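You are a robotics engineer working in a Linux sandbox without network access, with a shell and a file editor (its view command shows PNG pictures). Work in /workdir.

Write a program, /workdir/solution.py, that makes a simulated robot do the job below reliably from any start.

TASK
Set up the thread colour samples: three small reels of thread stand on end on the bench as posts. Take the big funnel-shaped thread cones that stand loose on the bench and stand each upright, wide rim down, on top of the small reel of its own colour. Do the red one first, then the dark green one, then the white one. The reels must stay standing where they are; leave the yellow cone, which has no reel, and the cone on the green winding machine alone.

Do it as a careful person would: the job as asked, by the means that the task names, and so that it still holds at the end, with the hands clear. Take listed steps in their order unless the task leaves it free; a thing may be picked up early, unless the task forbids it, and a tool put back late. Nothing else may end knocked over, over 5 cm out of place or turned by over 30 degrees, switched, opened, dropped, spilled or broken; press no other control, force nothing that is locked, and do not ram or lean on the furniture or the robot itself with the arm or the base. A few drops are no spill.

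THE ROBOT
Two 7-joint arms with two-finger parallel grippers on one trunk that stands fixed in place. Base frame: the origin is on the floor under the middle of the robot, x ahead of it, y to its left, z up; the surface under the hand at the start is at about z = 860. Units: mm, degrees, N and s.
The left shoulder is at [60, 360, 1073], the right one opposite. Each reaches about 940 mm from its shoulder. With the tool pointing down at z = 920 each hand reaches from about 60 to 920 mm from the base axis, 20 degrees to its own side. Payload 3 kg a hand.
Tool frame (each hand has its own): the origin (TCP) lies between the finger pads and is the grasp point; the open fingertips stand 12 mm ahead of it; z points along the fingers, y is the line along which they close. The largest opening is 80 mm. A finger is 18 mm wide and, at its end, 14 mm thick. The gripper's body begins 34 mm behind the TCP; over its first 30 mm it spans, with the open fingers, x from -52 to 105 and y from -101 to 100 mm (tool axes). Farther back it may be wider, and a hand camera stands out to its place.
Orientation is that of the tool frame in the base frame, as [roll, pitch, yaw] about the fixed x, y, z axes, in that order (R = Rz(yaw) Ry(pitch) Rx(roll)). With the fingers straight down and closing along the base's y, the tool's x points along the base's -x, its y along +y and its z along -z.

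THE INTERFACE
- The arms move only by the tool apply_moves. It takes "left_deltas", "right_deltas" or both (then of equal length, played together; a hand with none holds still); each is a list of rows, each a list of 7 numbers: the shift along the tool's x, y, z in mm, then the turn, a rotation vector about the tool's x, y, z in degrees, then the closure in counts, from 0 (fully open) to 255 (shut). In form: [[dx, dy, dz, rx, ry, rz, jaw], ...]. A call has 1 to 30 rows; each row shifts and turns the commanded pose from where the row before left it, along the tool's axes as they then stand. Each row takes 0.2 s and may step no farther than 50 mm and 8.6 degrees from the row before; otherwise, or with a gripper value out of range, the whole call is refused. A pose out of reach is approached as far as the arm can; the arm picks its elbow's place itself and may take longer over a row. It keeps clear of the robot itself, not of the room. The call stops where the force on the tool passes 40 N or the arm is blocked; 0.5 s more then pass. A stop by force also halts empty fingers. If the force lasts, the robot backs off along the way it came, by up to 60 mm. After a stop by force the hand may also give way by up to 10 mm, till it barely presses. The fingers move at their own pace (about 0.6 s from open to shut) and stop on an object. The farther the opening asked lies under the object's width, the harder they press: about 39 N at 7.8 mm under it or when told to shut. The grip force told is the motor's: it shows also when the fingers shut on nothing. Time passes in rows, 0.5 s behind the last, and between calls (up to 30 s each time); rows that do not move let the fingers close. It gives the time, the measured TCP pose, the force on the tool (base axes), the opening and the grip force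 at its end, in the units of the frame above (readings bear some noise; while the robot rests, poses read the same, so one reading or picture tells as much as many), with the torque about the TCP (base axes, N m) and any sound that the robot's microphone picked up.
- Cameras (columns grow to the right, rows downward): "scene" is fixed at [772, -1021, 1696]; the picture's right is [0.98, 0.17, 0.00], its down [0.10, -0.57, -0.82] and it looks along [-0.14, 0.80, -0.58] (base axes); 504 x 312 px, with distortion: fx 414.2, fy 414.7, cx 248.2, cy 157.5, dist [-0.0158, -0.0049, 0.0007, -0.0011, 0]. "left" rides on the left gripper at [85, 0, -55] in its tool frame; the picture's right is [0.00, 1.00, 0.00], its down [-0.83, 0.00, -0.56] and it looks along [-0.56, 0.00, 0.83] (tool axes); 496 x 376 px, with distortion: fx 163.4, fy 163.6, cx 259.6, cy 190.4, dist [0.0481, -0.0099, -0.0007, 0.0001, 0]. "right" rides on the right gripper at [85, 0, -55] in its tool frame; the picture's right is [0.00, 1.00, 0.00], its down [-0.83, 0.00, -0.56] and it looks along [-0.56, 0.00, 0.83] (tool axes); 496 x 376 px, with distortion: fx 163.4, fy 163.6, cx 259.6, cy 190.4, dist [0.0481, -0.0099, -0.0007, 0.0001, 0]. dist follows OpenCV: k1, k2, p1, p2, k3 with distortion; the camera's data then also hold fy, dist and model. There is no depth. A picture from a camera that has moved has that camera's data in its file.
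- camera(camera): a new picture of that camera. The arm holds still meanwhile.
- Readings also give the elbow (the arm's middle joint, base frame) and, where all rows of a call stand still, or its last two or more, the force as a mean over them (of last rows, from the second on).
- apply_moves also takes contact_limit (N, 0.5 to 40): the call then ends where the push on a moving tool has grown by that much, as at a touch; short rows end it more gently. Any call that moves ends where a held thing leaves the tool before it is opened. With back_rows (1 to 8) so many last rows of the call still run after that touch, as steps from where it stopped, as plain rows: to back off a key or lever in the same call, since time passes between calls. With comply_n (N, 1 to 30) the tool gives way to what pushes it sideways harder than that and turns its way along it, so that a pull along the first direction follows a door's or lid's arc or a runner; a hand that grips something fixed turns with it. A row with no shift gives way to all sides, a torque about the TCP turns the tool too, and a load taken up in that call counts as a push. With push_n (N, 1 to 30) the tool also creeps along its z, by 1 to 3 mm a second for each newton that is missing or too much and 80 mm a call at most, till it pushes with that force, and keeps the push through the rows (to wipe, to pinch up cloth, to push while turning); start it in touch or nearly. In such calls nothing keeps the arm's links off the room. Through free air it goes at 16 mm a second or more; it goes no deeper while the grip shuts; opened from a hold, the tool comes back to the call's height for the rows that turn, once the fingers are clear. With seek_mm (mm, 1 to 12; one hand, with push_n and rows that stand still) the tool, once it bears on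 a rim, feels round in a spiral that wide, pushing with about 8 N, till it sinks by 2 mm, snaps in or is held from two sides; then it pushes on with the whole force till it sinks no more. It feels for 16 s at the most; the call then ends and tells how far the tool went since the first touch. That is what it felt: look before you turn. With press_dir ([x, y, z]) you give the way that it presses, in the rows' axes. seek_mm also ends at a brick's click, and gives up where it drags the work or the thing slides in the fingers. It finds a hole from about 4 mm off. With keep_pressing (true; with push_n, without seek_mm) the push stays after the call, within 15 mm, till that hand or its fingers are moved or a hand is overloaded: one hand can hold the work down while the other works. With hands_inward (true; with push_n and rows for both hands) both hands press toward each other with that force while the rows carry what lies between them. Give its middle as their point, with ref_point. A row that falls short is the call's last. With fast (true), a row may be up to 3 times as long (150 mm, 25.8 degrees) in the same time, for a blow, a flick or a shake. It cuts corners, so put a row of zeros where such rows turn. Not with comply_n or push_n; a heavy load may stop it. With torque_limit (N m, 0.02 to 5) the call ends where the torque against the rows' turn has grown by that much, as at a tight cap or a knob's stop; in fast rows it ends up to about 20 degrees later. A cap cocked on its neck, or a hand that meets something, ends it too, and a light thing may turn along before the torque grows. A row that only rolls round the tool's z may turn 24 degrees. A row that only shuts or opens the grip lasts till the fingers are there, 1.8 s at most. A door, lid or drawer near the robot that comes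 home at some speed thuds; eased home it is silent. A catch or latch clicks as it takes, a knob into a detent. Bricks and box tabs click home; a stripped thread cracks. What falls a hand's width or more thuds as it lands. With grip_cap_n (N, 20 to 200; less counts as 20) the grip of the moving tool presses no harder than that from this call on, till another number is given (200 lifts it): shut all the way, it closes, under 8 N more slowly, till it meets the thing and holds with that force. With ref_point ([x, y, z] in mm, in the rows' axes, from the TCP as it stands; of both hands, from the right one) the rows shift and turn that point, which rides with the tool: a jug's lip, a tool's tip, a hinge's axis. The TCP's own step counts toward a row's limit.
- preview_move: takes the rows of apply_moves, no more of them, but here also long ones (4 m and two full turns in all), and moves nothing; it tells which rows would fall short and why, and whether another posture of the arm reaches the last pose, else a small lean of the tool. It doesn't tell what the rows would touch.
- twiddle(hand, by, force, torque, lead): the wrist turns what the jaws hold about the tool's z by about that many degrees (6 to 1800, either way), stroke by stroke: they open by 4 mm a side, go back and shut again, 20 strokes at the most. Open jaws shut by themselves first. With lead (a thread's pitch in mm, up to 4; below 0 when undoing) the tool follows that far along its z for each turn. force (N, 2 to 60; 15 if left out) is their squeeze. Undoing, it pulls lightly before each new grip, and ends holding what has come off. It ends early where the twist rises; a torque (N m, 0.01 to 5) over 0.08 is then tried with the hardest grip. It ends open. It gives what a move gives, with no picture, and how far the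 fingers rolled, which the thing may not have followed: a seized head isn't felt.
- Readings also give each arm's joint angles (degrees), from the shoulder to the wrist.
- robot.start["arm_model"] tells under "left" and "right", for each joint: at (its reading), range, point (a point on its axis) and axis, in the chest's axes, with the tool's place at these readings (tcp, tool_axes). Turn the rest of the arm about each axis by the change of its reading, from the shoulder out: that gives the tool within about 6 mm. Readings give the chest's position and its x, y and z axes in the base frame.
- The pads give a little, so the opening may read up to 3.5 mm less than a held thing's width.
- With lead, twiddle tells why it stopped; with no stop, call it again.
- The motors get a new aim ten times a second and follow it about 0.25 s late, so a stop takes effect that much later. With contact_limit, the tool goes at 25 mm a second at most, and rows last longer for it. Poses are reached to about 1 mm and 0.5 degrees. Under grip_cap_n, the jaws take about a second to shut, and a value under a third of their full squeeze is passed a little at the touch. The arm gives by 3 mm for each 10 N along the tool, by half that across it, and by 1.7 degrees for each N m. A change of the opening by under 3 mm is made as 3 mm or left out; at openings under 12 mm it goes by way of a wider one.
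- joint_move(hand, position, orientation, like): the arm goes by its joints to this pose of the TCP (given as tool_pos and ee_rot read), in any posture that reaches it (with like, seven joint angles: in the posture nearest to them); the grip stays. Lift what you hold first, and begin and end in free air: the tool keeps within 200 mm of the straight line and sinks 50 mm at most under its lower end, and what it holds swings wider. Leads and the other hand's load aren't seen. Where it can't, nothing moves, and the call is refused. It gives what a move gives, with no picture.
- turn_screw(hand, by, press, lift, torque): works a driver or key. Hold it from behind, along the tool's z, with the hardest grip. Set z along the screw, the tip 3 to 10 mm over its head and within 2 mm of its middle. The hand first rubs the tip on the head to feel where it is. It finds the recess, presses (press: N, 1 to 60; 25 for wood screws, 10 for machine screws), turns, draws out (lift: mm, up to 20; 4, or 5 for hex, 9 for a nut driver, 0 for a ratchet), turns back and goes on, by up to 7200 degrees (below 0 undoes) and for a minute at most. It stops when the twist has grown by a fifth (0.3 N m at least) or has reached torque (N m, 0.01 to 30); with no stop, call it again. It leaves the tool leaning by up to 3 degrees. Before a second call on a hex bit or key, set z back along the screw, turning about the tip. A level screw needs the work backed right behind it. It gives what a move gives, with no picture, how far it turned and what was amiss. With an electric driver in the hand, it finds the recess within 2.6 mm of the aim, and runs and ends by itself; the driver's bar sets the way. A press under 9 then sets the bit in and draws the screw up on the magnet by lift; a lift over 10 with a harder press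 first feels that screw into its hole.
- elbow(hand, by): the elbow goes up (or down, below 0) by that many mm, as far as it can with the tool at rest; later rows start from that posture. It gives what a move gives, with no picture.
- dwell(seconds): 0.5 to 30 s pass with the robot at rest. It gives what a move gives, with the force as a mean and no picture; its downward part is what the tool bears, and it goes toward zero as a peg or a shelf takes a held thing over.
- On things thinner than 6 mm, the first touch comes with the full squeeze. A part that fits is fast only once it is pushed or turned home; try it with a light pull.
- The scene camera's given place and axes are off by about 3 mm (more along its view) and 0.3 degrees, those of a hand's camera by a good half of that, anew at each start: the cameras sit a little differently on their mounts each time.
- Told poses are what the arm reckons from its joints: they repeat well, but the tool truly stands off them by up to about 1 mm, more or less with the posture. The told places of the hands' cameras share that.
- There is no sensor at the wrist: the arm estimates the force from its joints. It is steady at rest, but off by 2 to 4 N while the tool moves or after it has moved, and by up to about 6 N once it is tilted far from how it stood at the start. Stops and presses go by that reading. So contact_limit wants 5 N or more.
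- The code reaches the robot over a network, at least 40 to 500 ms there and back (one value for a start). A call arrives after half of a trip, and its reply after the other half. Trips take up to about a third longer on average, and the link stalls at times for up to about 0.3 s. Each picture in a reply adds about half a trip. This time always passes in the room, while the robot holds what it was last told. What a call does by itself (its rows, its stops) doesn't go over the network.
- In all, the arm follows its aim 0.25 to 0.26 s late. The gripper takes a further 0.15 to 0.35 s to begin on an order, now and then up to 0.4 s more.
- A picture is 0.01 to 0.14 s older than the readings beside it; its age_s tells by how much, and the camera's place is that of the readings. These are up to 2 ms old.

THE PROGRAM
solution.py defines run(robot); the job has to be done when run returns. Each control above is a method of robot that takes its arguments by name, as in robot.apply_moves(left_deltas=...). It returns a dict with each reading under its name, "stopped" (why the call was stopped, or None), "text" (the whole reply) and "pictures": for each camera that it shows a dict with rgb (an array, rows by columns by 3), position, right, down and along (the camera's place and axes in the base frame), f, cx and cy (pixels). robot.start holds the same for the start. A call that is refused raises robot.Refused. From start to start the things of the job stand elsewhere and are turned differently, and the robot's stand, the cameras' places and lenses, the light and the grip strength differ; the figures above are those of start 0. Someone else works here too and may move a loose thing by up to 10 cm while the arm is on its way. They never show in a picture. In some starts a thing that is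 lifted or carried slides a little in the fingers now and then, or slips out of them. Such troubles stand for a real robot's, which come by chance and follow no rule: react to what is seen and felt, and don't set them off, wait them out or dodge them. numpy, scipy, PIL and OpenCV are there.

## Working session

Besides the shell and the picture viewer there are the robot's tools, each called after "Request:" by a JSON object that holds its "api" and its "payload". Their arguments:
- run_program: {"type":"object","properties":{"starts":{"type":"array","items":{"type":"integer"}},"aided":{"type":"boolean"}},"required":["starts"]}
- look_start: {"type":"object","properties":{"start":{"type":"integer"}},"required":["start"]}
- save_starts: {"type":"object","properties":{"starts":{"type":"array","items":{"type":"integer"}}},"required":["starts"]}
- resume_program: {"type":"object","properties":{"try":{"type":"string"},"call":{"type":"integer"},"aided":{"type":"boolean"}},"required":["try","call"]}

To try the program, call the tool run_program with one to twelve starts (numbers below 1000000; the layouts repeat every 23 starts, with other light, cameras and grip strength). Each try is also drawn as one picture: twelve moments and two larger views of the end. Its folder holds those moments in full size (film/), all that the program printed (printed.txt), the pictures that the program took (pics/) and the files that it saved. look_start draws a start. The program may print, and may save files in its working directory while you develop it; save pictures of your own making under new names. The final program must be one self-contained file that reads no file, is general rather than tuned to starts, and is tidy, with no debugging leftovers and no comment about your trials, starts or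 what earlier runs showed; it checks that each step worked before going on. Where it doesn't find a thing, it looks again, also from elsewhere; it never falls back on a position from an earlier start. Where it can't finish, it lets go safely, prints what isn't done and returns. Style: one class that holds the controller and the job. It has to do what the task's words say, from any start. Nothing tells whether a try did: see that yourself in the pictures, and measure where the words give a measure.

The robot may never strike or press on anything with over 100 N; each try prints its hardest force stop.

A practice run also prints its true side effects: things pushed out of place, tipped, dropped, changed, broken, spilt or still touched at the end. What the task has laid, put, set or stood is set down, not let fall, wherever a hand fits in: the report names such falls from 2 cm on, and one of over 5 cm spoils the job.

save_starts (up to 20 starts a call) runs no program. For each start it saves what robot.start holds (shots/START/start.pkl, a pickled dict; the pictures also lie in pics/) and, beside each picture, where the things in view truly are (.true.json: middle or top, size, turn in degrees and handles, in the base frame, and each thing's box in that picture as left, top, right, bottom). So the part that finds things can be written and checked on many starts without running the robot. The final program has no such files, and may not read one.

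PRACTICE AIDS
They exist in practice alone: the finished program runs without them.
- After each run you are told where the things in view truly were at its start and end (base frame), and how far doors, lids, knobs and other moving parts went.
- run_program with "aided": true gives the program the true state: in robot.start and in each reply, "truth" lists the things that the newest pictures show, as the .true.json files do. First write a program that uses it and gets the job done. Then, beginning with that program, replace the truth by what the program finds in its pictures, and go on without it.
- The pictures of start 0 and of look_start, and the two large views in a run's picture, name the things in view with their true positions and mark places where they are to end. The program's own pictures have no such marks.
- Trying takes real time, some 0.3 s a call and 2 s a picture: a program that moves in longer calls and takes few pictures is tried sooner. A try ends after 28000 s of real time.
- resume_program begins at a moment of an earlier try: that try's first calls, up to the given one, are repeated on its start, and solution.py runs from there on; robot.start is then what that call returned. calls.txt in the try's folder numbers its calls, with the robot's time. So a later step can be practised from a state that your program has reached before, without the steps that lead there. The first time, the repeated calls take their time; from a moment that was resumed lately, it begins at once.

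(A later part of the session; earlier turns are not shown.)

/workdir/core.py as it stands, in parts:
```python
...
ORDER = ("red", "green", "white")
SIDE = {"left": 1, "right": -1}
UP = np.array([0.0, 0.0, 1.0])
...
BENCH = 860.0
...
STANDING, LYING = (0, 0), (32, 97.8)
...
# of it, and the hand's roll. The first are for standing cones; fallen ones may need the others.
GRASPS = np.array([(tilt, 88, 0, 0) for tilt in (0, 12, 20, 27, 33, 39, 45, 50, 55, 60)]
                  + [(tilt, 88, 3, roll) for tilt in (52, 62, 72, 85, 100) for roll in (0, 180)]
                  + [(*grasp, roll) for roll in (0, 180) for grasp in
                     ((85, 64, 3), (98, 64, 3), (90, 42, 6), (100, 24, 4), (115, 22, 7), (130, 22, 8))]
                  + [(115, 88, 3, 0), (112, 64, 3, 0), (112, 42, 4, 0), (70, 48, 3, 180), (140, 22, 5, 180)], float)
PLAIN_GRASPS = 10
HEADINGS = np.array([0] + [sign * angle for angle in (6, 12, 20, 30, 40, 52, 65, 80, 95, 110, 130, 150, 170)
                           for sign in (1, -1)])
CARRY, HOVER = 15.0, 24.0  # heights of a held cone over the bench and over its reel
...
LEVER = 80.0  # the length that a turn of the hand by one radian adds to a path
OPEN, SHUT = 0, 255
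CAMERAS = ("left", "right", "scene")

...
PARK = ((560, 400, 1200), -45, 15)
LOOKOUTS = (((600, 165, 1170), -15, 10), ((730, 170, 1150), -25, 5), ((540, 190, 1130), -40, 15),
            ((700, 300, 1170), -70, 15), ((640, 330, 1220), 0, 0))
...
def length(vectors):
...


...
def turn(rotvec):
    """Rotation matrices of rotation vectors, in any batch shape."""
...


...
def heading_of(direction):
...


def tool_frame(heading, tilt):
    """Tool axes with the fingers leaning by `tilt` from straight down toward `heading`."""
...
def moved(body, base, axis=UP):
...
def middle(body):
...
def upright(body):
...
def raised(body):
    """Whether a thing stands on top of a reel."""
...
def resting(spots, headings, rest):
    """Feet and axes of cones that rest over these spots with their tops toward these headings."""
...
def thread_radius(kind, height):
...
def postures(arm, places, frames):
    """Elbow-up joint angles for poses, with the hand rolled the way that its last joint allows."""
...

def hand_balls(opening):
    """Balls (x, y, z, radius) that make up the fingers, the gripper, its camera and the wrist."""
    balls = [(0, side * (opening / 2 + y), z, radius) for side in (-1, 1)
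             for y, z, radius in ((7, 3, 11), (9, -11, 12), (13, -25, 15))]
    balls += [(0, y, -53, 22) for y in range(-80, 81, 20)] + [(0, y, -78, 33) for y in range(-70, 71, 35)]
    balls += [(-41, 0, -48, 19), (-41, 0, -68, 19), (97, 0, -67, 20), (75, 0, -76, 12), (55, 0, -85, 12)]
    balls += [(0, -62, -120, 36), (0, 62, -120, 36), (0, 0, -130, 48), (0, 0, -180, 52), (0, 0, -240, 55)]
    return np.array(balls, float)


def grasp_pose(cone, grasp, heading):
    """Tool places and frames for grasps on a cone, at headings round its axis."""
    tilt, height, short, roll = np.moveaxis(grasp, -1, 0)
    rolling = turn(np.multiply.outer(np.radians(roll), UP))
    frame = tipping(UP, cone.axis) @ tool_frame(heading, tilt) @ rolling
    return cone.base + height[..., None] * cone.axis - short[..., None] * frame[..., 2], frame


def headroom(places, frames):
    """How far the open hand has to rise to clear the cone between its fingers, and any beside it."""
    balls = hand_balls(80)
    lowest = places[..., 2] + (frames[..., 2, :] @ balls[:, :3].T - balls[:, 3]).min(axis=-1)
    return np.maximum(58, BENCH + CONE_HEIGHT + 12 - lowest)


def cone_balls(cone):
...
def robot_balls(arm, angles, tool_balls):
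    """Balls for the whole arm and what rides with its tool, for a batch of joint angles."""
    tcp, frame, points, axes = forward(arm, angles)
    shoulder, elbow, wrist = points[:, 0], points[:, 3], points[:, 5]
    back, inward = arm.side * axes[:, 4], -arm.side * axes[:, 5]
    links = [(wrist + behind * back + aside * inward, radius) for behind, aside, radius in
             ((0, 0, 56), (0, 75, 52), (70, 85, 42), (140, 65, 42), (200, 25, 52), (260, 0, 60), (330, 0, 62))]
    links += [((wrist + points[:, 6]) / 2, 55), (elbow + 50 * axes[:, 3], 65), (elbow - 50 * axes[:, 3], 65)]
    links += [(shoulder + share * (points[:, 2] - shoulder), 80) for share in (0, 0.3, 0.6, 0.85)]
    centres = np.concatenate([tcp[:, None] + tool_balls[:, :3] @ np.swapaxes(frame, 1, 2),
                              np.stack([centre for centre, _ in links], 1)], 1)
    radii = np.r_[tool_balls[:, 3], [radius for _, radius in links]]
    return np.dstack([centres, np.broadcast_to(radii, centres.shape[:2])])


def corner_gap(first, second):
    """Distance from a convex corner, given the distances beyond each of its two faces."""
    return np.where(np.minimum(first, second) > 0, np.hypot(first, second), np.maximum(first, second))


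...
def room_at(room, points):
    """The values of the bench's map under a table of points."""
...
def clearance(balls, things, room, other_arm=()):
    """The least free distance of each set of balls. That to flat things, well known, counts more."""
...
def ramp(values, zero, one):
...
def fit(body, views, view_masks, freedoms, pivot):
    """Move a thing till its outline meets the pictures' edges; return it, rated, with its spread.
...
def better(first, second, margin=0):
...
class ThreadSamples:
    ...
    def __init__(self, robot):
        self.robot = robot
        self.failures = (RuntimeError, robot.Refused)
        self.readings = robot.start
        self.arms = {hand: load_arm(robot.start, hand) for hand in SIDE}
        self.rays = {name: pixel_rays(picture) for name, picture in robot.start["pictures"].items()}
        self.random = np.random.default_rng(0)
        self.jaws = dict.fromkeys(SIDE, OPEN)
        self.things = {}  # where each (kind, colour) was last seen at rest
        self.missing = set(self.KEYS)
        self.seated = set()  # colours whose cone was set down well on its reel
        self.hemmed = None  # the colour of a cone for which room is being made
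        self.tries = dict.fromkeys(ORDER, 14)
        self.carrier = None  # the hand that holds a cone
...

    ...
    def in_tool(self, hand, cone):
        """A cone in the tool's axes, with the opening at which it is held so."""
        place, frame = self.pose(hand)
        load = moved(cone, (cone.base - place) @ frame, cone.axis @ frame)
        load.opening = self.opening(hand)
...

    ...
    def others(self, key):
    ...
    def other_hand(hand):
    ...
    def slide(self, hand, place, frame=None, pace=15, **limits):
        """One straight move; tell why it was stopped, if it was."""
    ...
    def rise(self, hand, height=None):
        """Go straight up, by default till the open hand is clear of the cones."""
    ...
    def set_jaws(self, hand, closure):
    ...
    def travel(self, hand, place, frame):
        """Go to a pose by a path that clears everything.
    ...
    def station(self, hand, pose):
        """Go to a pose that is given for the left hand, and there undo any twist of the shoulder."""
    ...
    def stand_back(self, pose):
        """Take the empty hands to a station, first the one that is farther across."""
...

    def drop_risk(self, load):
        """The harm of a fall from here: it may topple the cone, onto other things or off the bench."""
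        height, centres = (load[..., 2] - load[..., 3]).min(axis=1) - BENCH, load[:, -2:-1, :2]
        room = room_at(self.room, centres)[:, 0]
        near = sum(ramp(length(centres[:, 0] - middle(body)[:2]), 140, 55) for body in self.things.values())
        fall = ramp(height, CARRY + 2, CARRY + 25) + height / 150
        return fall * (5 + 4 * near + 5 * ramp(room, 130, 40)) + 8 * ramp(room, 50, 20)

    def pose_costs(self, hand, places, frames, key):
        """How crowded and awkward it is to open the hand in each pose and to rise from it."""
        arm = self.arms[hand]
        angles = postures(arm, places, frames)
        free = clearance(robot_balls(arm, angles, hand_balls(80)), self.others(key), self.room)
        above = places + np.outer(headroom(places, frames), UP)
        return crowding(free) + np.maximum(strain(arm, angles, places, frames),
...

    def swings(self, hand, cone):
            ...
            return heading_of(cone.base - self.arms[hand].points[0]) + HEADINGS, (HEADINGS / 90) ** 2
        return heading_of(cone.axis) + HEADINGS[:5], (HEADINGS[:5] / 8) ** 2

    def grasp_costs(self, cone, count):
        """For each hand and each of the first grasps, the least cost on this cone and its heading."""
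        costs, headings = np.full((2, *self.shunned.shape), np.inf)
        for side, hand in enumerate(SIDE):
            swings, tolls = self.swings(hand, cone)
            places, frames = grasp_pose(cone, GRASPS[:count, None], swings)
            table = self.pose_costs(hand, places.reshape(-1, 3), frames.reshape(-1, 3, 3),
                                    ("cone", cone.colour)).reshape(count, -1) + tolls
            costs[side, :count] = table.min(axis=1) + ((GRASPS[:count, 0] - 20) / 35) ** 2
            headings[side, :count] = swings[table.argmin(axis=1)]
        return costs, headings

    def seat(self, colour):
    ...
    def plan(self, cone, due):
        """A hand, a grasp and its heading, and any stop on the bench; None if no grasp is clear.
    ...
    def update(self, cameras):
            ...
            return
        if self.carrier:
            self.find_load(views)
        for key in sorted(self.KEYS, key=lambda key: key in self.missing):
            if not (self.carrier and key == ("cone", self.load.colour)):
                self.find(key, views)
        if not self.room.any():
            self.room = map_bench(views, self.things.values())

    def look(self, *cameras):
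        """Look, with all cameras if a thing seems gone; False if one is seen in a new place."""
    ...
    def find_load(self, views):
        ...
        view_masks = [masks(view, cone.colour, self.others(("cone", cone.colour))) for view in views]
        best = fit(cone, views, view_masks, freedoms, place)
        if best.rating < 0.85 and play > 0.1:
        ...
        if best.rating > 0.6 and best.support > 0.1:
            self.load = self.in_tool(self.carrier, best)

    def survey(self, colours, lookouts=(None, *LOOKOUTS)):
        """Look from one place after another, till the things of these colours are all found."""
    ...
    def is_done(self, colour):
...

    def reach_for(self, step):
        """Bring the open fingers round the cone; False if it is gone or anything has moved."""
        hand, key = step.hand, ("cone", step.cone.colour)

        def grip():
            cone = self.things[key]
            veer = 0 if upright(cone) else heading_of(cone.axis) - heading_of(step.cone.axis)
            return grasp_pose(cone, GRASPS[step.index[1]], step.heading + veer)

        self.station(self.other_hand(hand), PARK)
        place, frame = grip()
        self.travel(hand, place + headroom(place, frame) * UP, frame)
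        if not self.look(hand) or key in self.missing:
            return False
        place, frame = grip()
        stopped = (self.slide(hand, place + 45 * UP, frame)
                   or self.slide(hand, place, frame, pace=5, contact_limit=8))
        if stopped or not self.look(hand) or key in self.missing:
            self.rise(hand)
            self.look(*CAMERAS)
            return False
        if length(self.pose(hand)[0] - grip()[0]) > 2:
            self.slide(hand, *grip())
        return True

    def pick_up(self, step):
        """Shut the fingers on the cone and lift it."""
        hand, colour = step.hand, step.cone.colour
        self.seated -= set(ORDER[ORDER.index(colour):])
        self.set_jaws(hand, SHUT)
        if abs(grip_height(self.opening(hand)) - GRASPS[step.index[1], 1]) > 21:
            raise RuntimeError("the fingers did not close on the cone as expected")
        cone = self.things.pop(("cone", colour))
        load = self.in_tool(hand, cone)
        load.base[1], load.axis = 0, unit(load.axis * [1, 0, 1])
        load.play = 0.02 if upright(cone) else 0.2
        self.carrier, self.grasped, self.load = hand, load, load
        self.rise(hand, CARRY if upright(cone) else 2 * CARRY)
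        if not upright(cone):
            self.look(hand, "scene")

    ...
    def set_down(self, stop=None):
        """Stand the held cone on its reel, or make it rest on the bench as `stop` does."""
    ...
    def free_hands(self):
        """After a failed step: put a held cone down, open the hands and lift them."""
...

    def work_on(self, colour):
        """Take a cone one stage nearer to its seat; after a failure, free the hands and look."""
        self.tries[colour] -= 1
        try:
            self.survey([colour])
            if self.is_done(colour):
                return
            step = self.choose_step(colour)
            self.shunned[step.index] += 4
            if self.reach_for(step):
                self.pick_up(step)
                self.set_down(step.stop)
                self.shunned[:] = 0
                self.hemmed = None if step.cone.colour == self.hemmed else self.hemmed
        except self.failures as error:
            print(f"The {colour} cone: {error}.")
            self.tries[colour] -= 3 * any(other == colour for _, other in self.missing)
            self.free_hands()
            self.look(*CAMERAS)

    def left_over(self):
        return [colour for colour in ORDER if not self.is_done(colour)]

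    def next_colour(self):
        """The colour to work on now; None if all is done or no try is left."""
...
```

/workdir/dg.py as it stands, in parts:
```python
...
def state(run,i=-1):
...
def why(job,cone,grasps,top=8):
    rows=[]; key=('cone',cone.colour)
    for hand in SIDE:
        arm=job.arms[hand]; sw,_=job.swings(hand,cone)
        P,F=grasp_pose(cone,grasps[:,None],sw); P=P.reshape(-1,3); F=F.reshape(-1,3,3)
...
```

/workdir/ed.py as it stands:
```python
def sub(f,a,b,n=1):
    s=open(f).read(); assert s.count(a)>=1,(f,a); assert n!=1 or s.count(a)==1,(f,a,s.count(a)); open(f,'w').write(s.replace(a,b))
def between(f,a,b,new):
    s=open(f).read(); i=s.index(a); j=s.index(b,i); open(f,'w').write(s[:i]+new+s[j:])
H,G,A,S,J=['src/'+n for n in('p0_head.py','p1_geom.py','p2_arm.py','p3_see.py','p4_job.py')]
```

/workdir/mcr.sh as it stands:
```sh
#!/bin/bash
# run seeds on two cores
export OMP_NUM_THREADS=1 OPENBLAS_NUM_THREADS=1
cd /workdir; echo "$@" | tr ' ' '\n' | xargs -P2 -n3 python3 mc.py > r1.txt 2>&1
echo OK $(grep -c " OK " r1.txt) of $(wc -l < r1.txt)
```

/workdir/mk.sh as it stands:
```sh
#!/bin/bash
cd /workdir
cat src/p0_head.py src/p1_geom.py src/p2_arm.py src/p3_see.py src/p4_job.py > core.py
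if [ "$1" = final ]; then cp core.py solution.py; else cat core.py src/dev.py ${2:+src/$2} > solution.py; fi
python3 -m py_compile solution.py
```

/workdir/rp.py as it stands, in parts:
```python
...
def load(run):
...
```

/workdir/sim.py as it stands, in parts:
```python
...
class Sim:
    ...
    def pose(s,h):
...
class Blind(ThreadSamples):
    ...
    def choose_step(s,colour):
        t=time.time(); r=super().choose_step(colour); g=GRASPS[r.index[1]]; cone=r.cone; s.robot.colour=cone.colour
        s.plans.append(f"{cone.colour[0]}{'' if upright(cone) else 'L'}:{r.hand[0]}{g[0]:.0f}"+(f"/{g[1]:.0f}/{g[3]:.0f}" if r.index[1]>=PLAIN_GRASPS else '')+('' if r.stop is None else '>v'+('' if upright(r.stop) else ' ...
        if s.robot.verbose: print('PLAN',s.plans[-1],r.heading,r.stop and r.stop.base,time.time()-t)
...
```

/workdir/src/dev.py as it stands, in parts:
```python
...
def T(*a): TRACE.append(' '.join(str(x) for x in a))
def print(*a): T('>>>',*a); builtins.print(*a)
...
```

```bash
cd /workdir && export OMP_NUM_THREADS=1 OPENBLAS_NUM_THREADS=1 && cp -r src v/src_v4 && python3 - <<'E'
from ed import *
between(H,'GRASPS = np.array','PLAIN_GRASPS','''GRASPS = np.array(
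    [(tilt, 88, 0, 0) for tilt in (0, 12, 20, 27, 33, 39, 45, 50, 55, 60)]
    + [(*grasp, roll) for roll in (0, 180) for grasp in
       ((72, 88, 3), (85, 88, 3), (98, 88, 6), (85, 64, 3), (90, 42, 6), (100, 24, 4), (115, 22, 7), (130, 16, 8))]
    + [(52, 88, 3, 0), (62, 88, 3, 0), (98, 64, 3, 0), (115, 72, 8, 0), (115, 56, 8, 0), (112, 42, 4, 0),
       (95, 16, 8, 0), (70, 48, 3, 180), (75, 16, 8, 180), (145, 16, 8, 180)], float)
''')
sub(H,'OPEN, SHUT = 0, 255\n','WIDEST = 80.0  # opening of the fingers\nOPEN, SHUT = 0, 255\n')
between(A,'def hand_balls','def grasp_pose','''def hand_balls(opening=WIDEST):
    """Balls (x, y, z, radius) for the fingers, the gripper, its camera and the wrist, at each opening."""
    balls = [(0, side * y, z, radius) for side in (-1, 1) for y, z, radius in ((7, 3, 11), (9, -11, 12), (13, -25, 15))]
    balls += [(0, y, -53, 22) for y in range(-80, 81, 20)] + [(0, y, -78, 33) for y in range(-70, 71, 35)]
    balls += [(-41, 0, -48, 19), (-41, 0, -68, 19), (97, 0, -67, 20), (75, 0, -76, 12), (55, 0, -85, 12)]
    balls += [(0, -62, -120, 36), (0, 62, -120, 36), (0, 0, -130, 48), (0, 0, -180, 52), (0, 0, -240, 55)]
    spread = np.zeros((len(balls), 4))
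    spread[:6, 1] = np.repeat([-0.5, 0.5], 3)
    return balls + np.multiply.outer(opening, spread)


def least_opening(cone, grasp):
    """The opening that grasps need; round a fallen cone the fingers may have to keep close to it."""
    width = 2 * thread_radius("cone", grasp[..., 1] - 9)
    return np.where(upright(cone), WIDEST, width + 11)


''')
sub(A,'balls = hand_balls(80)','balls = hand_balls()')
between(A,'    centres = np.concatenate([tcp','def corner_gap','''    balls = np.tile([(0.0, 0, 0, radius) for _, radius in links], (len(angles), 1, 1))
    balls[..., :3] = np.stack([centre for centre, _ in links], 1)
    riding = tool_balls + np.zeros((len(angles), 1, 1))
    riding[..., :3] = tcp[:, None] + riding[..., :3] @ np.swapaxes(frame, 1, 2)
    return np.concatenate([riding, balls], 1)


''')
sub(J,'''    def pose_costs(self, hand, places, frames, key):''','''    def pose_costs(self, hand, places, frames, key, opening=WIDEST):''')
sub(J,'robot_balls(arm, angles, hand_balls(80))','robot_balls(arm, angles, hand_balls(opening))')
sub(J,'return heading_of(cone.axis) + HEADINGS[:5], (HEADINGS[:5] / 8) ** 2','return heading_of(cone.axis) + HEADINGS[:9], np.abs(HEADINGS[:9] / 8) ** 1.5')
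between(J,'        costs, headings = np.full((2, *self.shunned.shape), np.inf)','        return costs, headings','''        costs, headings = np.full((2, *self.shunned.shape), np.inf)
        grasps = GRASPS[:count]
        for side, hand in enumerate(SIDE):
            swings, tolls = self.swings(hand, cone)
            places, frames = grasp_pose(cone, grasps[:, None], swings)
            table = self.pose_costs(hand, places.reshape(-1, 3), frames.reshape(-1, 3, 3), ("cone", cone.colour),
                                    least_opening(cone, grasps).repeat(len(swings))).reshape(count, -1) + tolls
            costs[side, :count] = table.min(axis=1) + ((grasps[:, 0] - 20) / 35) ** 2 + (grasps[:, 2] / 6) ** 2
            headings[side, :count] = swings[table.argmin(axis=1)]
''')
between(J,'    def reach_for','    def pick_up','''    def reach_for(self, step):
        """Bring the open fingers round the cone; False if it is gone or anything has moved."""
        hand, key, grasp = step.hand, ("cone", step.cone.colour), GRASPS[step.index[1]]

        def grip():
            cone = self.things[key]
            veer = 0 if upright(cone) else heading_of(cone.axis) - heading_of(step.cone.axis)
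            return grasp_pose(cone, grasp, step.heading + veer)

        def way_left():
            return length(self.pose(hand)[0] - grip()[0])

        self.station(self.other_hand(hand), PARK)
        place, frame = grip()
        self.travel(hand, place + headroom(place, frame) * UP, frame)
        if not self.look(hand) or key in self.missing:
            return False
        place, frame = grip()
        self.fit_jaws(hand, place, frame, key, least_opening(step.cone, grasp))
        stopped = (self.slide(hand, place + 45 * UP, frame)
                   or self.slide(hand, place, frame, pace=5, contact_limit=8))
        if (stopped and way_left() > 8) or not self.look(hand) or key in self.missing:
            self.rise(hand)
            self.look(*CAMERAS)
            return False
        if stopped:
            self.rise(hand, 2)
        elif way_left() > 2:
            self.slide(hand, *grip())
        return True

    def fit_jaws(self, hand, place, frame, key, least):
        """Open the fingers so that in this pose they share the room between the cone and its neighbours."""
        arm = self.arms[hand]
        balls = robot_balls(arm, postures(arm, place[None], frame[None]), hand_balls(least))
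        opening = np.clip(least + clearance(balls, self.others(key), self.room)[0] - 5, least, WIDEST)
        self.unclosed = round(SHUT * (1 - opening / WIDEST))
        if self.jaws[hand] != self.unclosed:
            self.set_jaws(hand, self.unclosed)

''')
sub(J,'''        self.things = {}''','''        self.unclosed = OPEN  # the closure with which the fingers last went round a cone
        self.things = {}''')
between(J,'        for hand in SIDE:\n            if self.jaws[hand] != OPEN','                place, frame = self.pose(hand)','''        if self.carrier:
            self.missing.add(("cone", self.load.colour))
            self.carrier = None
        for hand in SIDE:
            if self.jaws[hand] == SHUT:
                self.set_jaws(hand, self.unclosed)
''')
between(J,'    def work_on','    def left_over','''    def work_on(self, colour):
        """Take a cone one stage nearer to its seat; after a failure, free the hands and look."""
        step = None
        self.tries[colour] -= 1
        try:
            self.survey([colour])
            if self.is_done(colour):
                return
            step = self.choose_step(colour)
            self.shunned[step.index] += 4
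            if self.reach_for(step):
                self.pick_up(step)
                self.set_down(step.stop)
                self.shunned[:] = 0
                self.hemmed = None if step.cone.colour == self.hemmed else self.hemmed
        except self.failures as error:
            print(f"The {colour} cone: {error}.")
            self.free_hands()
            if not step:
                self.tries[colour] -= 5
                self.stand_back(LOOKOUTS[self.tries[colour] % len(LOOKOUTS)])
            self.look(*CAMERAS)

''')
sub(J,'dict.fromkeys(ORDER, 14)','dict.fromkeys(ORDER, 20)')
between(J,'    def drop_risk','    def pose_costs','''    def drop_risk(self, load):
        """The harm of a fall from here: the cone may topple onto things, out of reach or off the bench.

        A reel that bears a cone is the most easily knocked over.
        """
        height, centres = (load[..., 2] - load[..., 3]).min(axis=1) - BENCH, load[:, -2, :2]
        room = room_at(self.room, centres[:, None])[:, 0]
        near = sum(ramp(length(centres - middle(body)[:2]), *((190, 90) if raised(body) else (140, 55)))
                   * (1 + raised(body)) for body in self.things.values())
        reach = np.min([length(centres - arm.points[0, :2]) for arm in self.arms.values()], axis=0)
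        fall = ramp(height, CARRY + 2, CARRY + 25) + height / 150
        return fall * (5 + 4 * near + 5 * ramp(room, 130, 40) + 8 * ramp(reach, 790, 900)) + 8 * ramp(room, 50, 20)

''')
E
./mk.sh; python3 - <<'E'
from dg import *
job=state('012_start1008'); s=job.choose_step('green'); print(s.hand,GRASPS[s.index[1]],s.heading,s.stop and (s.stop.base,s.stop.axis))
E
(python3 sim.py $(seq 0 11) > r1.txt & python3 sim.py $(seq 12 22) > r2.txt; wait); cat r1.txt r2.txt | cut -c1-170 | sed 's/ \[\] \[\]//; s/cpu [0-9]* //'
```

```text
right [100.  24.   4. 180.] -20.301780441089946 (array([596.9, -73.5, 892. ]), array([ 0.8, -0.6, -0.1]))
0 OK clock 90 jm0 high 3.2 free 31('arm', ('cone', 'white'), 13, 19) r:r33 g:r20 w:r20
1 OK clock 92 jm0 high 3.4 free 30('arm', ('cone', 'green'), 60, 0) r:l20 g:r20 w:r20
2 OK clock 121 jm0 high 6.8 free 17('arm', ('cone', 'white'), 72, 22) r:r45>v r:l27 g:l27 w:r27
3 OK clock 90 jm0 high 3.6 free 16('load', ('cone', 'red'), 55) r:l20 g:r20 w:r20
4 OK clock 92 jm0 high 3.4 free 34('arm', ('cone', 'green'), 62, 0) r:l20 g:r33 w:r20
5 OK clock 96 jm0 high 6.8 free 13('arm', ('cone', 'white'), 19, 5) r:l20 g:r20 w:r27
6 OK clock 94 jm0 high 5.8 free 9('load', ('cone', 'green'), 77) r:l20 g:r20 w:r39
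7 OK clock 93 jm0 high 3.8 free 13('load', ('cone', 'red'), 43) r:r20 g:r39 w:r20
8 OK clock 91 jm0 high 3.4 free 30('arm', ('cone', 'green'), 61, 3) r:l27 g:r27 w:r27
9 OK clock 118 jm0 high 5.0 free 11('arm', ('cone', 'green'), 107, 18) r:r20>v r:l50 g:r20 w:r39
10 OK clock 87 jm0 high 3.4 free 12('arm', ('cone', 'green'), 69, 22) r:r33 g:r20 w:r20
11 OK clock 88 jm0 high 6.4 free 12('load', ('cone', 'red'), 68) r:l20 g:r20 w:r27
12 OK clock 99 jm1 high 3.2 free 14('load', ('cone', 'green'), 85) r:l20 g:l20 w:r20
13 OK clock 95 jm0 high 3.6 free 27('arm', ('cone', 'green'), 76, 14) r:l20 g:l20 w:r12
14 OK clock 95 jm0 high 5.8 free 9('load', ('cone', 'red'), 74) r:l20 g:r20 w:l39
15 OK clock 101 jm1 high 3.0 free 23('arm', ('cone', 'green'), 17, 22) r:r20 g:l20 w:r27
16 OK clock 98 jm2 high 3.4 free 17('load', ('reel', 'white'), 47) r:l39 g:r20 w:r20
17 OK clock 95 jm1 high 3.4 free 21('arm', ('cone', 'green'), 84, 3) r:l33 g:r20 w:r39
18 OK clock 100 jm1 high 3.4 free 13('arm', ('cone', 'white'), 21, 22) r:l45 g:r39 w:l33
19 OK clock 89 jm0 high 3.6 free 32('arm', ('cone', 'green'), 59, 0) r:l20 g:r27 w:r20
20 OK clock 97 jm1 high 3.4 free 25('load', ('cone', 'green'), 75) r:l20 g:r27 w:r45
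21 OK clock 90 jm0 high 4.8 free 7('arm', ('cone', 'white'), 19, 22) r:r20 g:r20 w:r12
22 OK clock 90 jm0 high 3.6 free 31('arm', ('cone', 'white'), 18, 6) r:l27 g:r33 w:r20
```

```bash
cd /workdir && export OMP_NUM_THREADS=1 OPENBLAS_NUM_THREADS=1 && cat > src/exp4.py <<'E'
class Exp(Dev):
    def run(self):
        self.survey((*ORDER,'yellow'),LOOKOUTS); out=[]; col='green'; hand='right'
        c=self.things['cone',col]; f=tool_frame(0,0); self.station('left',PARK)
        self.travel(hand,c.base+[-50,0,170],f); self.set_jaws(hand,SHUT); self.slide(hand,c.base+[-50,0,103]); self.slide(hand,c.base+[55,0,103],pace=8); self.rise(hand,80); self.set_jaws(hand,OPEN)
        self.look(*CAMERAS)
        for g in [(98,88,6,0),(98,88,6,180),(130,16,8,0),(130,16,8,180),(115,72,8,0),(115,56,8,0),(112,42,4,0),(95,16,8,0),(70,48,3,180),(75,16,8,180),(145,16,8,180),(115,22,7,180),(90,42,6,180)]:
          try:
            self.survey([col]); cone=self.things['cone',col]; i=int(np.flatnonzero((GRASPS==g).all(1))[0])
            costs,heads=self.grasp_costs(cone,len(GRASPS)); s=int(costs[:,i].argmin())
            if upright(cone) or np.isinf(costs[s,i]): out.append((g,'n/a')); continue
            step=Record(cone=cone,hand=list(SIDE)[s],index=(s,i),heading=heads[s,i],stop=None); T('TRY',g)
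            if not self.reach_for(step): out.append((g,'no reach')); continue
            self.pick_up(step); w=self.opening(step.hand); t=self.last['cone',col]['tilt']
            self.set_down(moved(cone,*resting(np.array([715,-110,BENCH]),15,LYING)))
            out.append((g,w,t,self.last['cone',col]['centre'][:2]))
          except Exception as e: out.append((g,str(e))); self.free_hands(); self.look(*CAMERAS)
        for o in out: print(o)
JOB=Exp
E
./mk.sh dev exp4.py; (./mcr.sh $(seq 100 147) > r2.txt &) 
```

```text
(no output)
```

Request:
{"api": "run_program", "payload": {"starts": [1006], "aided": true}}

```text
start 1006: the program ran to its end; ended at 19 s after 15 calls; force stops 0; side effects: none; picture: runs/015_start1006/film.png
truly, at the start (base frame, mm): thread cone middle [779.0, 107.0, 917.0], turned 134.0 degrees; reel of thread middle [879.0, 42.0, 890.0], turned 1.0 degrees; thread cone middle [625.0, -159.0, 917.0], turned -119.0 degrees; reel of thread middle [846.0, -143.0, 890.0], turned -30.0 degrees; thread cone middle [629.0, 73.0, 917.0], turned 58.0 degrees; reel of thread middle [897.0, -220.0, 890.0], turned -117.0 degrees; coated screen middle [750.0, 320.0, 871.0], turned -90.0 degrees; bare screen middle [750.0, -450.0, 871.0], turned -90.0 degrees
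truly, at the end (base frame, mm): thread cone middle [779.0, 107.0, 917.0], turned 134.0 degrees; reel of thread middle [879.0, 42.0, 890.0], turned 1.0 degrees; thread cone middle [708.0, -161.0, 917.0], turned -126.0 degrees; reel of thread middle [846.0, -143.0, 890.0], turned -30.0 degrees; thread cone middle [629.0, 73.0, 917.0], turned 58.0 degrees; reel of thread middle [897.0, -220.0, 890.0], turned -117.0 degrees; bare screen middle [750.0, -450.0, 871.0], turned -90.0 degrees; coated screen middle [750.0, 320.0, 871.0], turned -90.0 degrees; exposure unit power switch middle [570.0, 670.0, 917.0], slid to -0.0 (shut 0.0, open 16.0); thread cone middle [1017.0, 0.0, 917.0], turned 180.0 degrees
truly, parts that move: exposure unit power switch slides from 0 (shut) to 16 (open) mm: -0 at the start, -0 to -0 on the way, -0 at the end
((98, 88, 6, 0), 'n/a')
((98, 88, 6, 180), 'n/a')
((130, 16, 8, 0), 'n/a')
((130, 16, 8, 180), 'n/a')
((115, 72, 8, 0), 'n/a')
((115, 56, 8, 0), 'n/a')
((112, 42, 4, 0), 'n/a')
((95, 16, 8, 0), 'n/a')
((70, 48, 3, 180), 'n/a')
((75, 16, 8, 180), 'n/a')
((145, 16, 8, 180), 'n/a')
((115, 22, 7, 180), 'n/a')
((90, 42, 6, 180), 'n/a')
cpu 4.6 clock 18.5
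```

```bash
cd /workdir && python3 - <<'E'
from ed import *
between('src/exp4.py',"        self.travel(hand,c.base+[-50","        for g in",'''        self.shunned[:]=100; self.shunned[1,9]=0; step=self.plan(c,due=False); self.shunned[:]=0
        self.reach_for(step); self.pick_up(step); self.rise(hand,30)
        self.set_down(moved(c,*resting(np.array([715,-110,BENCH]),-165,LYING)))
        self.look(*CAMERAS)
''')
sub('src/exp4.py','np.array([715,-110,BENCH]),15,LYING)))','np.array([715,-110,BENCH]),heading_of(cone.axis),LYING)))')
E
cat core.py src/dev.py src/exp4.py > solution.py
```

```text
(no output)
```

Request:
{"api": "run_program", "payload": {"starts": [1006], "aided": true}}

```text
start 1006: the program ran to its end; ended at 389 s after 299 calls; force stops 0; side effects: thread cone tipped; picture: runs/016_start1006/film.png
truly, at the start (base frame, mm): thread cone middle [779.0, 107.0, 917.0], turned 134.0 degrees; reel of thread middle [879.0, 42.0, 890.0], turned 1.0 degrees; thread cone middle [625.0, -159.0, 917.0], turned -119.0 degrees; reel of thread middle [846.0, -143.0, 890.0], turned -30.0 degrees; thread cone middle [629.0, 73.0, 917.0], turned 58.0 degrees; reel of thread middle [897.0, -220.0, 890.0], turned -117.0 degrees; coated screen middle [750.0, 320.0, 871.0], turned -90.0 degrees; bare screen middle [750.0, -450.0, 871.0], turned -90.0 degrees
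truly, at the end (base frame, mm): thread cone middle [779.0, 107.0, 917.0], turned 134.0 degrees; reel of thread middle [879.0, 42.0, 890.0], turned 1.0 degrees; thread cone middle [712.0, -110.0, 884.0], turned 85.0 degrees; reel of thread middle [846.0, -143.0, 890.0], turned -30.0 degrees; thread cone middle [629.0, 73.0, 917.0], turned 58.0 degrees; reel of thread middle [897.0, -220.0, 890.0], turned -117.0 degrees; thread cone middle [1017.0, 0.0, 917.0], turned 180.0 degrees; bare screen middle [750.0, -450.0, 871.0], turned -90.0 degrees; coated screen middle [750.0, 320.0, 871.0], turned -90.0 degrees; exposure unit power switch middle [570.0, 670.0, 917.0], slid to -0.0 (shut 0.0, open 16.0); emulsion tray middle [1050.0, -350.0, 869.0], turned -90.0 degrees
truly, parts that move: exposure unit power switch slides from 0 (shut) to 16 (open) mm: -0 at the start, -0 to -0 on the way, -0 at the end
((98, 88, 6, 0), 43.0, 97, [719.0, -110.0])
((98, 88, 6, 180), 'the cone did not come to rest in its place')
((130, 16, 8, 0), 64.0, 97, [714.0, -110.0])
((130, 16, 8, 180), 63.0, 97, [712.0, -110.0])
((115, 72, 8, 0), 47.8, 97, [712.0, -110.0])
((115, 56, 8, 0), 51.8, 97, [712.0, -110.0])
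((112, 42, 4, 0), 55.8, 97, [714.0, -110.0])
((95, 16, 8, 0), 62.0, 97, [711.0, -110.0])
((70, 48, 3, 180), 'n/a')
((75, 16, 8, 180), 61.0, 97, [712.0, -111.0])
((145, 16, 8, 180), 64.0, 97, [714.0, -110.0])
((115, 22, 7, 180), 61.0, 97, [712.0, -111.0])
((90, 42, 6, 180), 55.2, 97, [712.0, -110.0])
cpu 45.7 clock 388.9
```

```bash
cd /workdir && awk '/TRY \(98, 88, 6, 180\)/{f=1} /TRY \(130, 16, 8, 0\)/{f=0} f' runs/016_start1006/trace.txt | sed 's/stopped in row/st/; s/ (left hand)//; s/ (right hand)//; s/ q\[[^]]*\]//' | cut -c1-125 | sed -n 1,32p; cat r2.txt; grep -v " OK " r1.txt | cut -c1-260
```

```text
TRY (98, 88, 6, 180)
    67.8 r rows 27 [685.5, -117.5, 999.2] [-180.0, -0.2, -166.1] w80.0 F[0.9, -1.6, -0.4] 
LOOK13 r 0.1s cr(0,2,0) 0.99/1.0 cg(-2,-0,0)t98/97 1.00/1.0 cy(3,2,0) 0.97/1.0 cw(-0,1,0) 0.89/0.9 rr(0,-0,0) 0.93/1.0 rg(0,-
    69.6 r rows  5 [686.7, -117.9, 931.4] [-179.9, -0.4, -166.0] w80.0 F[0.2, -0.7, 0.8] 
    72.2 r rows 10 [686.2, -117.7, 886.8] [-179.9, -0.4, -166.0] w80.0 F[0.1, -1.7, 0.1] 
LOOK14 r 0.1s cr~0.91/0.1 cg(-3,-1,0)t98/97 0.80/0.9 rg~0.88/0.2 
    74.2 r rows  1 [686.3, -117.7, 886.6] [-179.9, -0.4, -166.1] w43.5 F[0.2, -2.1, 0.0] 
    75.3 r rows  3 [686.2, -117.3, 916.5] [-179.9, -0.5, -166.0] w43.5 F[0.7, -0.9, -1.6] 
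LOOK15 r/s 0.2s cr(1,3,0) 0.95/1.0 cg(-2,-1,2)t98/97 HELD 0.89/1.0 cy(2,2,0) 0.99/1.0 rr(1,-0,0) 0.91/0.8 rg(0,-0,0) 0.99/0.5
    79.1 r rows  9 [685.6, -118.2, 900.0] [179.7, -0.6, -166.6] w43.5 F[1.8, -2.2, -1.1] 
LOOK16 r/s 0.2s cr(1,3,0) 0.97/1.0 cg(-2,-1,2)t98/97 HELD 0.86/1.1 cy(2,2,0) 0.99/1.0 rr(1,-0,0) 0.93/0.8 rg(0,-0,0) 0.98/0.6
    80.1 r rows  1 [685.2, -116.9, 894.8] [179.7, -0.6, -166.6] w43.5 F[-1.2, -1.2, -2.3] 
    82.3 r rows 16 [685.8, -116.6, 886.5] [179.8, -0.4, -166.6] w43.5 F[0.5, -0.7, 0.3] st 8: the force on the tool changed b
    83.5 r rows 11 [685.8, -116.6, 886.5] [179.8, -0.5, -166.6] w43.5 F[0.9, -0.4, 0.3] st 3: the force on the tool changed b
LOOK17 r 0.2s cr~0.99/0.1 cg(-5,-1,-22)t72/97 HELD 0.80/0.8 rg~-0.04/0.1 
    85.5 r rows  6 [685.2, -117.0, 949.2] [179.7, -0.6, -166.6] w43.5 F[1.7, -1.7, -1.2] 
LOOK18 r 0.1s cr(1,3,0) 0.99/1.0 cg(-2,-1,2)t99/97 HELD 0.87/0.8 cw~0.97/0.2 rw~0.48/0.3 
    89.8 r rows 12 [685.6, -116.8, 900.1] [-179.9, -1.4, -166.0] w43.5 F[0.3, 0.0, -2.4] 
LOOK19 r/s 0.2s cr(1,4,0) 0.97/0.8 cg(-2,-0,2)t97/96 HELD 0.86/0.9 cy(2,2,0) 0.99/1.0 rr(1,-0,0) 0.88/0.8 rg(0,-0,0) 0.97/0.6
    90.9 r rows  1 [685.1, -117.1, 893.9] [179.9, -0.6, -166.5] w43.5 F[1.2, -1.9, -2.1] 
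    93.0 r rows 16 [685.3, -117.4, 886.4] [180.0, -0.3, -166.4] w43.5 F[0.8, -1.4, -0.5] st 8: the force on the tool changed 
    94.4 r rows 12 [685.2, -117.3, 886.4] [179.9, -0.2, -166.4] w43.5 F[0.3, -1.3, -0.6] st 4: the force on the tool changed 
LOOK20 r 0.2s cr~0.98/0.1 cg(-3,-1,-15)t81/97 HELD 0.83/0.8 
    96.0 r rows  4 [685.2, -117.5, 932.5] [180.0, -0.6, -166.4] w43.5 F[0.3, -1.8, -1.6] 
LOOK21 r 0.1s cr(2,4,0) 0.98/0.7 cg(-2,-1,2)t98/97 HELD 0.89/0.8 cw~0.97/0.1 
   100.1 r rows 10 [685.5, -117.5, 900.9] [179.9, -0.5, -166.5] w43.5 F[-0.5, -1.7, -1.3] 
LOOK22 r/s 0.4s cr(2,5,0) 0.98/1.0 cg(-3,-1,2)t97/96 HELD 0.84/1.1 cy(2,2,0) 0.99/1.0 rr(1,0,0) 0.92/0.8 rg(0,0,0) 0.99/0.6 r
   101.3 r rows  1 [685.1, -117.0, 894.1] [-179.9, -0.4, -166.1] w43.5 F[1.0, -1.4, -1.8] 
   103.6 r rows 16 [685.3, -116.7, 886.5] [-179.9, 0.0, -165.9] w43.5 F[0.6, -1.1, -0.2] st 9: the force on the tool changed 
   104.8 r rows 11 [685.3, -116.7, 886.5] [-179.9, 0.0, -165.9] w43.5 F[0.8, -0.6, 0.0] st 3: the force on the tool changed b
LOOK23 r 0.2s cr~0.98/0.2 cg(-3,-0,-14)t82/97 HELD 0.82/0.9 rg~-0.05/0.1 
   106.4 r rows  4 [685.3, -116.6, 930.5] [-179.9, -0.2, -165.9] w43.5 F[-0.5, -1.5, -3.9] 
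OK 45 of 48
s104 [887.   1.] h 78 sw 25 gap 2 12 FAIL clock 211 cpu 18 jm1 high 7.8 free 24('load', ('reel', 'white'), 202) r:l20 g:l20 w:r20 g:l20>v r:l27>v r:l27 g:r20 ['Not done: the white.', 'white: no clear grasp takes the white where it belongs.', 'white: slip'] []
s124 [1026. -183.] h 1 sw 25 gap 99 9 FAIL clock 129 cpu 12 jm1 high 4.0 free 50('arm', ('cone', 'green'), 103, 19) r:r20>v r:l50 g:r20 w:r39 ['Not done: the white.', 'white: no clear grasp takes the white where it belongs.', 'white: slip'] []
s139 [ 860. -138.] h -20 sw 8 gap 1 1 FAIL clock 73 cpu 7 jm0 high 1.4 free 79('arm', ('cone', 'green'), 50, 0) r:l20 g:r20 ['Not done: the green, the white.', 'green: no clear grasp takes the green where it belongs.', 'green: slip'] []
```

```bash
cd /workdir && export OMP_NUM_THREADS=1 OPENBLAS_NUM_THREADS=1 && python3 - <<'E'
from ed import *
between(J,'        best = fit(cone, views, view_masks, freedoms, place)','            self.load = self.in_tool(self.carrier, best)','''
        def attempt(swing):
            rotation = turn(np.radians(swing) * closing)
            seed = moved(cone, place + rotation @ (cone.base - place), rotation @ cone.axis)
            seen = fit(seed, views, view_masks, freedoms, place)
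            return seen if height_over_bench(cone_balls(seen)) > -8 else None

        best = attempt(0)
        if play > 0.1 and not (best and best.rating > 0.85):
            for swing in (-60, -45, -32, -20, -10, 10, 20, 32, 45, 60):
                best = better(best, attempt(swing), 0.05)
        if best and best.rating > 0.6 and best.support > 0.1:
''')
sub(A,'def corner_gap','''def height_over_bench(balls):
    return (balls[..., 2] - balls[..., 3]).min(axis=-1) - BENCH


def corner_gap''')
sub(J,'(load[..., 2] - load[..., 3]).min(axis=1) - BENCH, load','height_over_bench(load), load')
E
./mk.sh && python3 sim.py 3 | cut -c1-150
```

```text
3 OK clock 90 cpu 7 jm0 high 3.6 free 16('load', ('cone', 'red'), 55) r:l20 g:r20 w:r20 [] []
```

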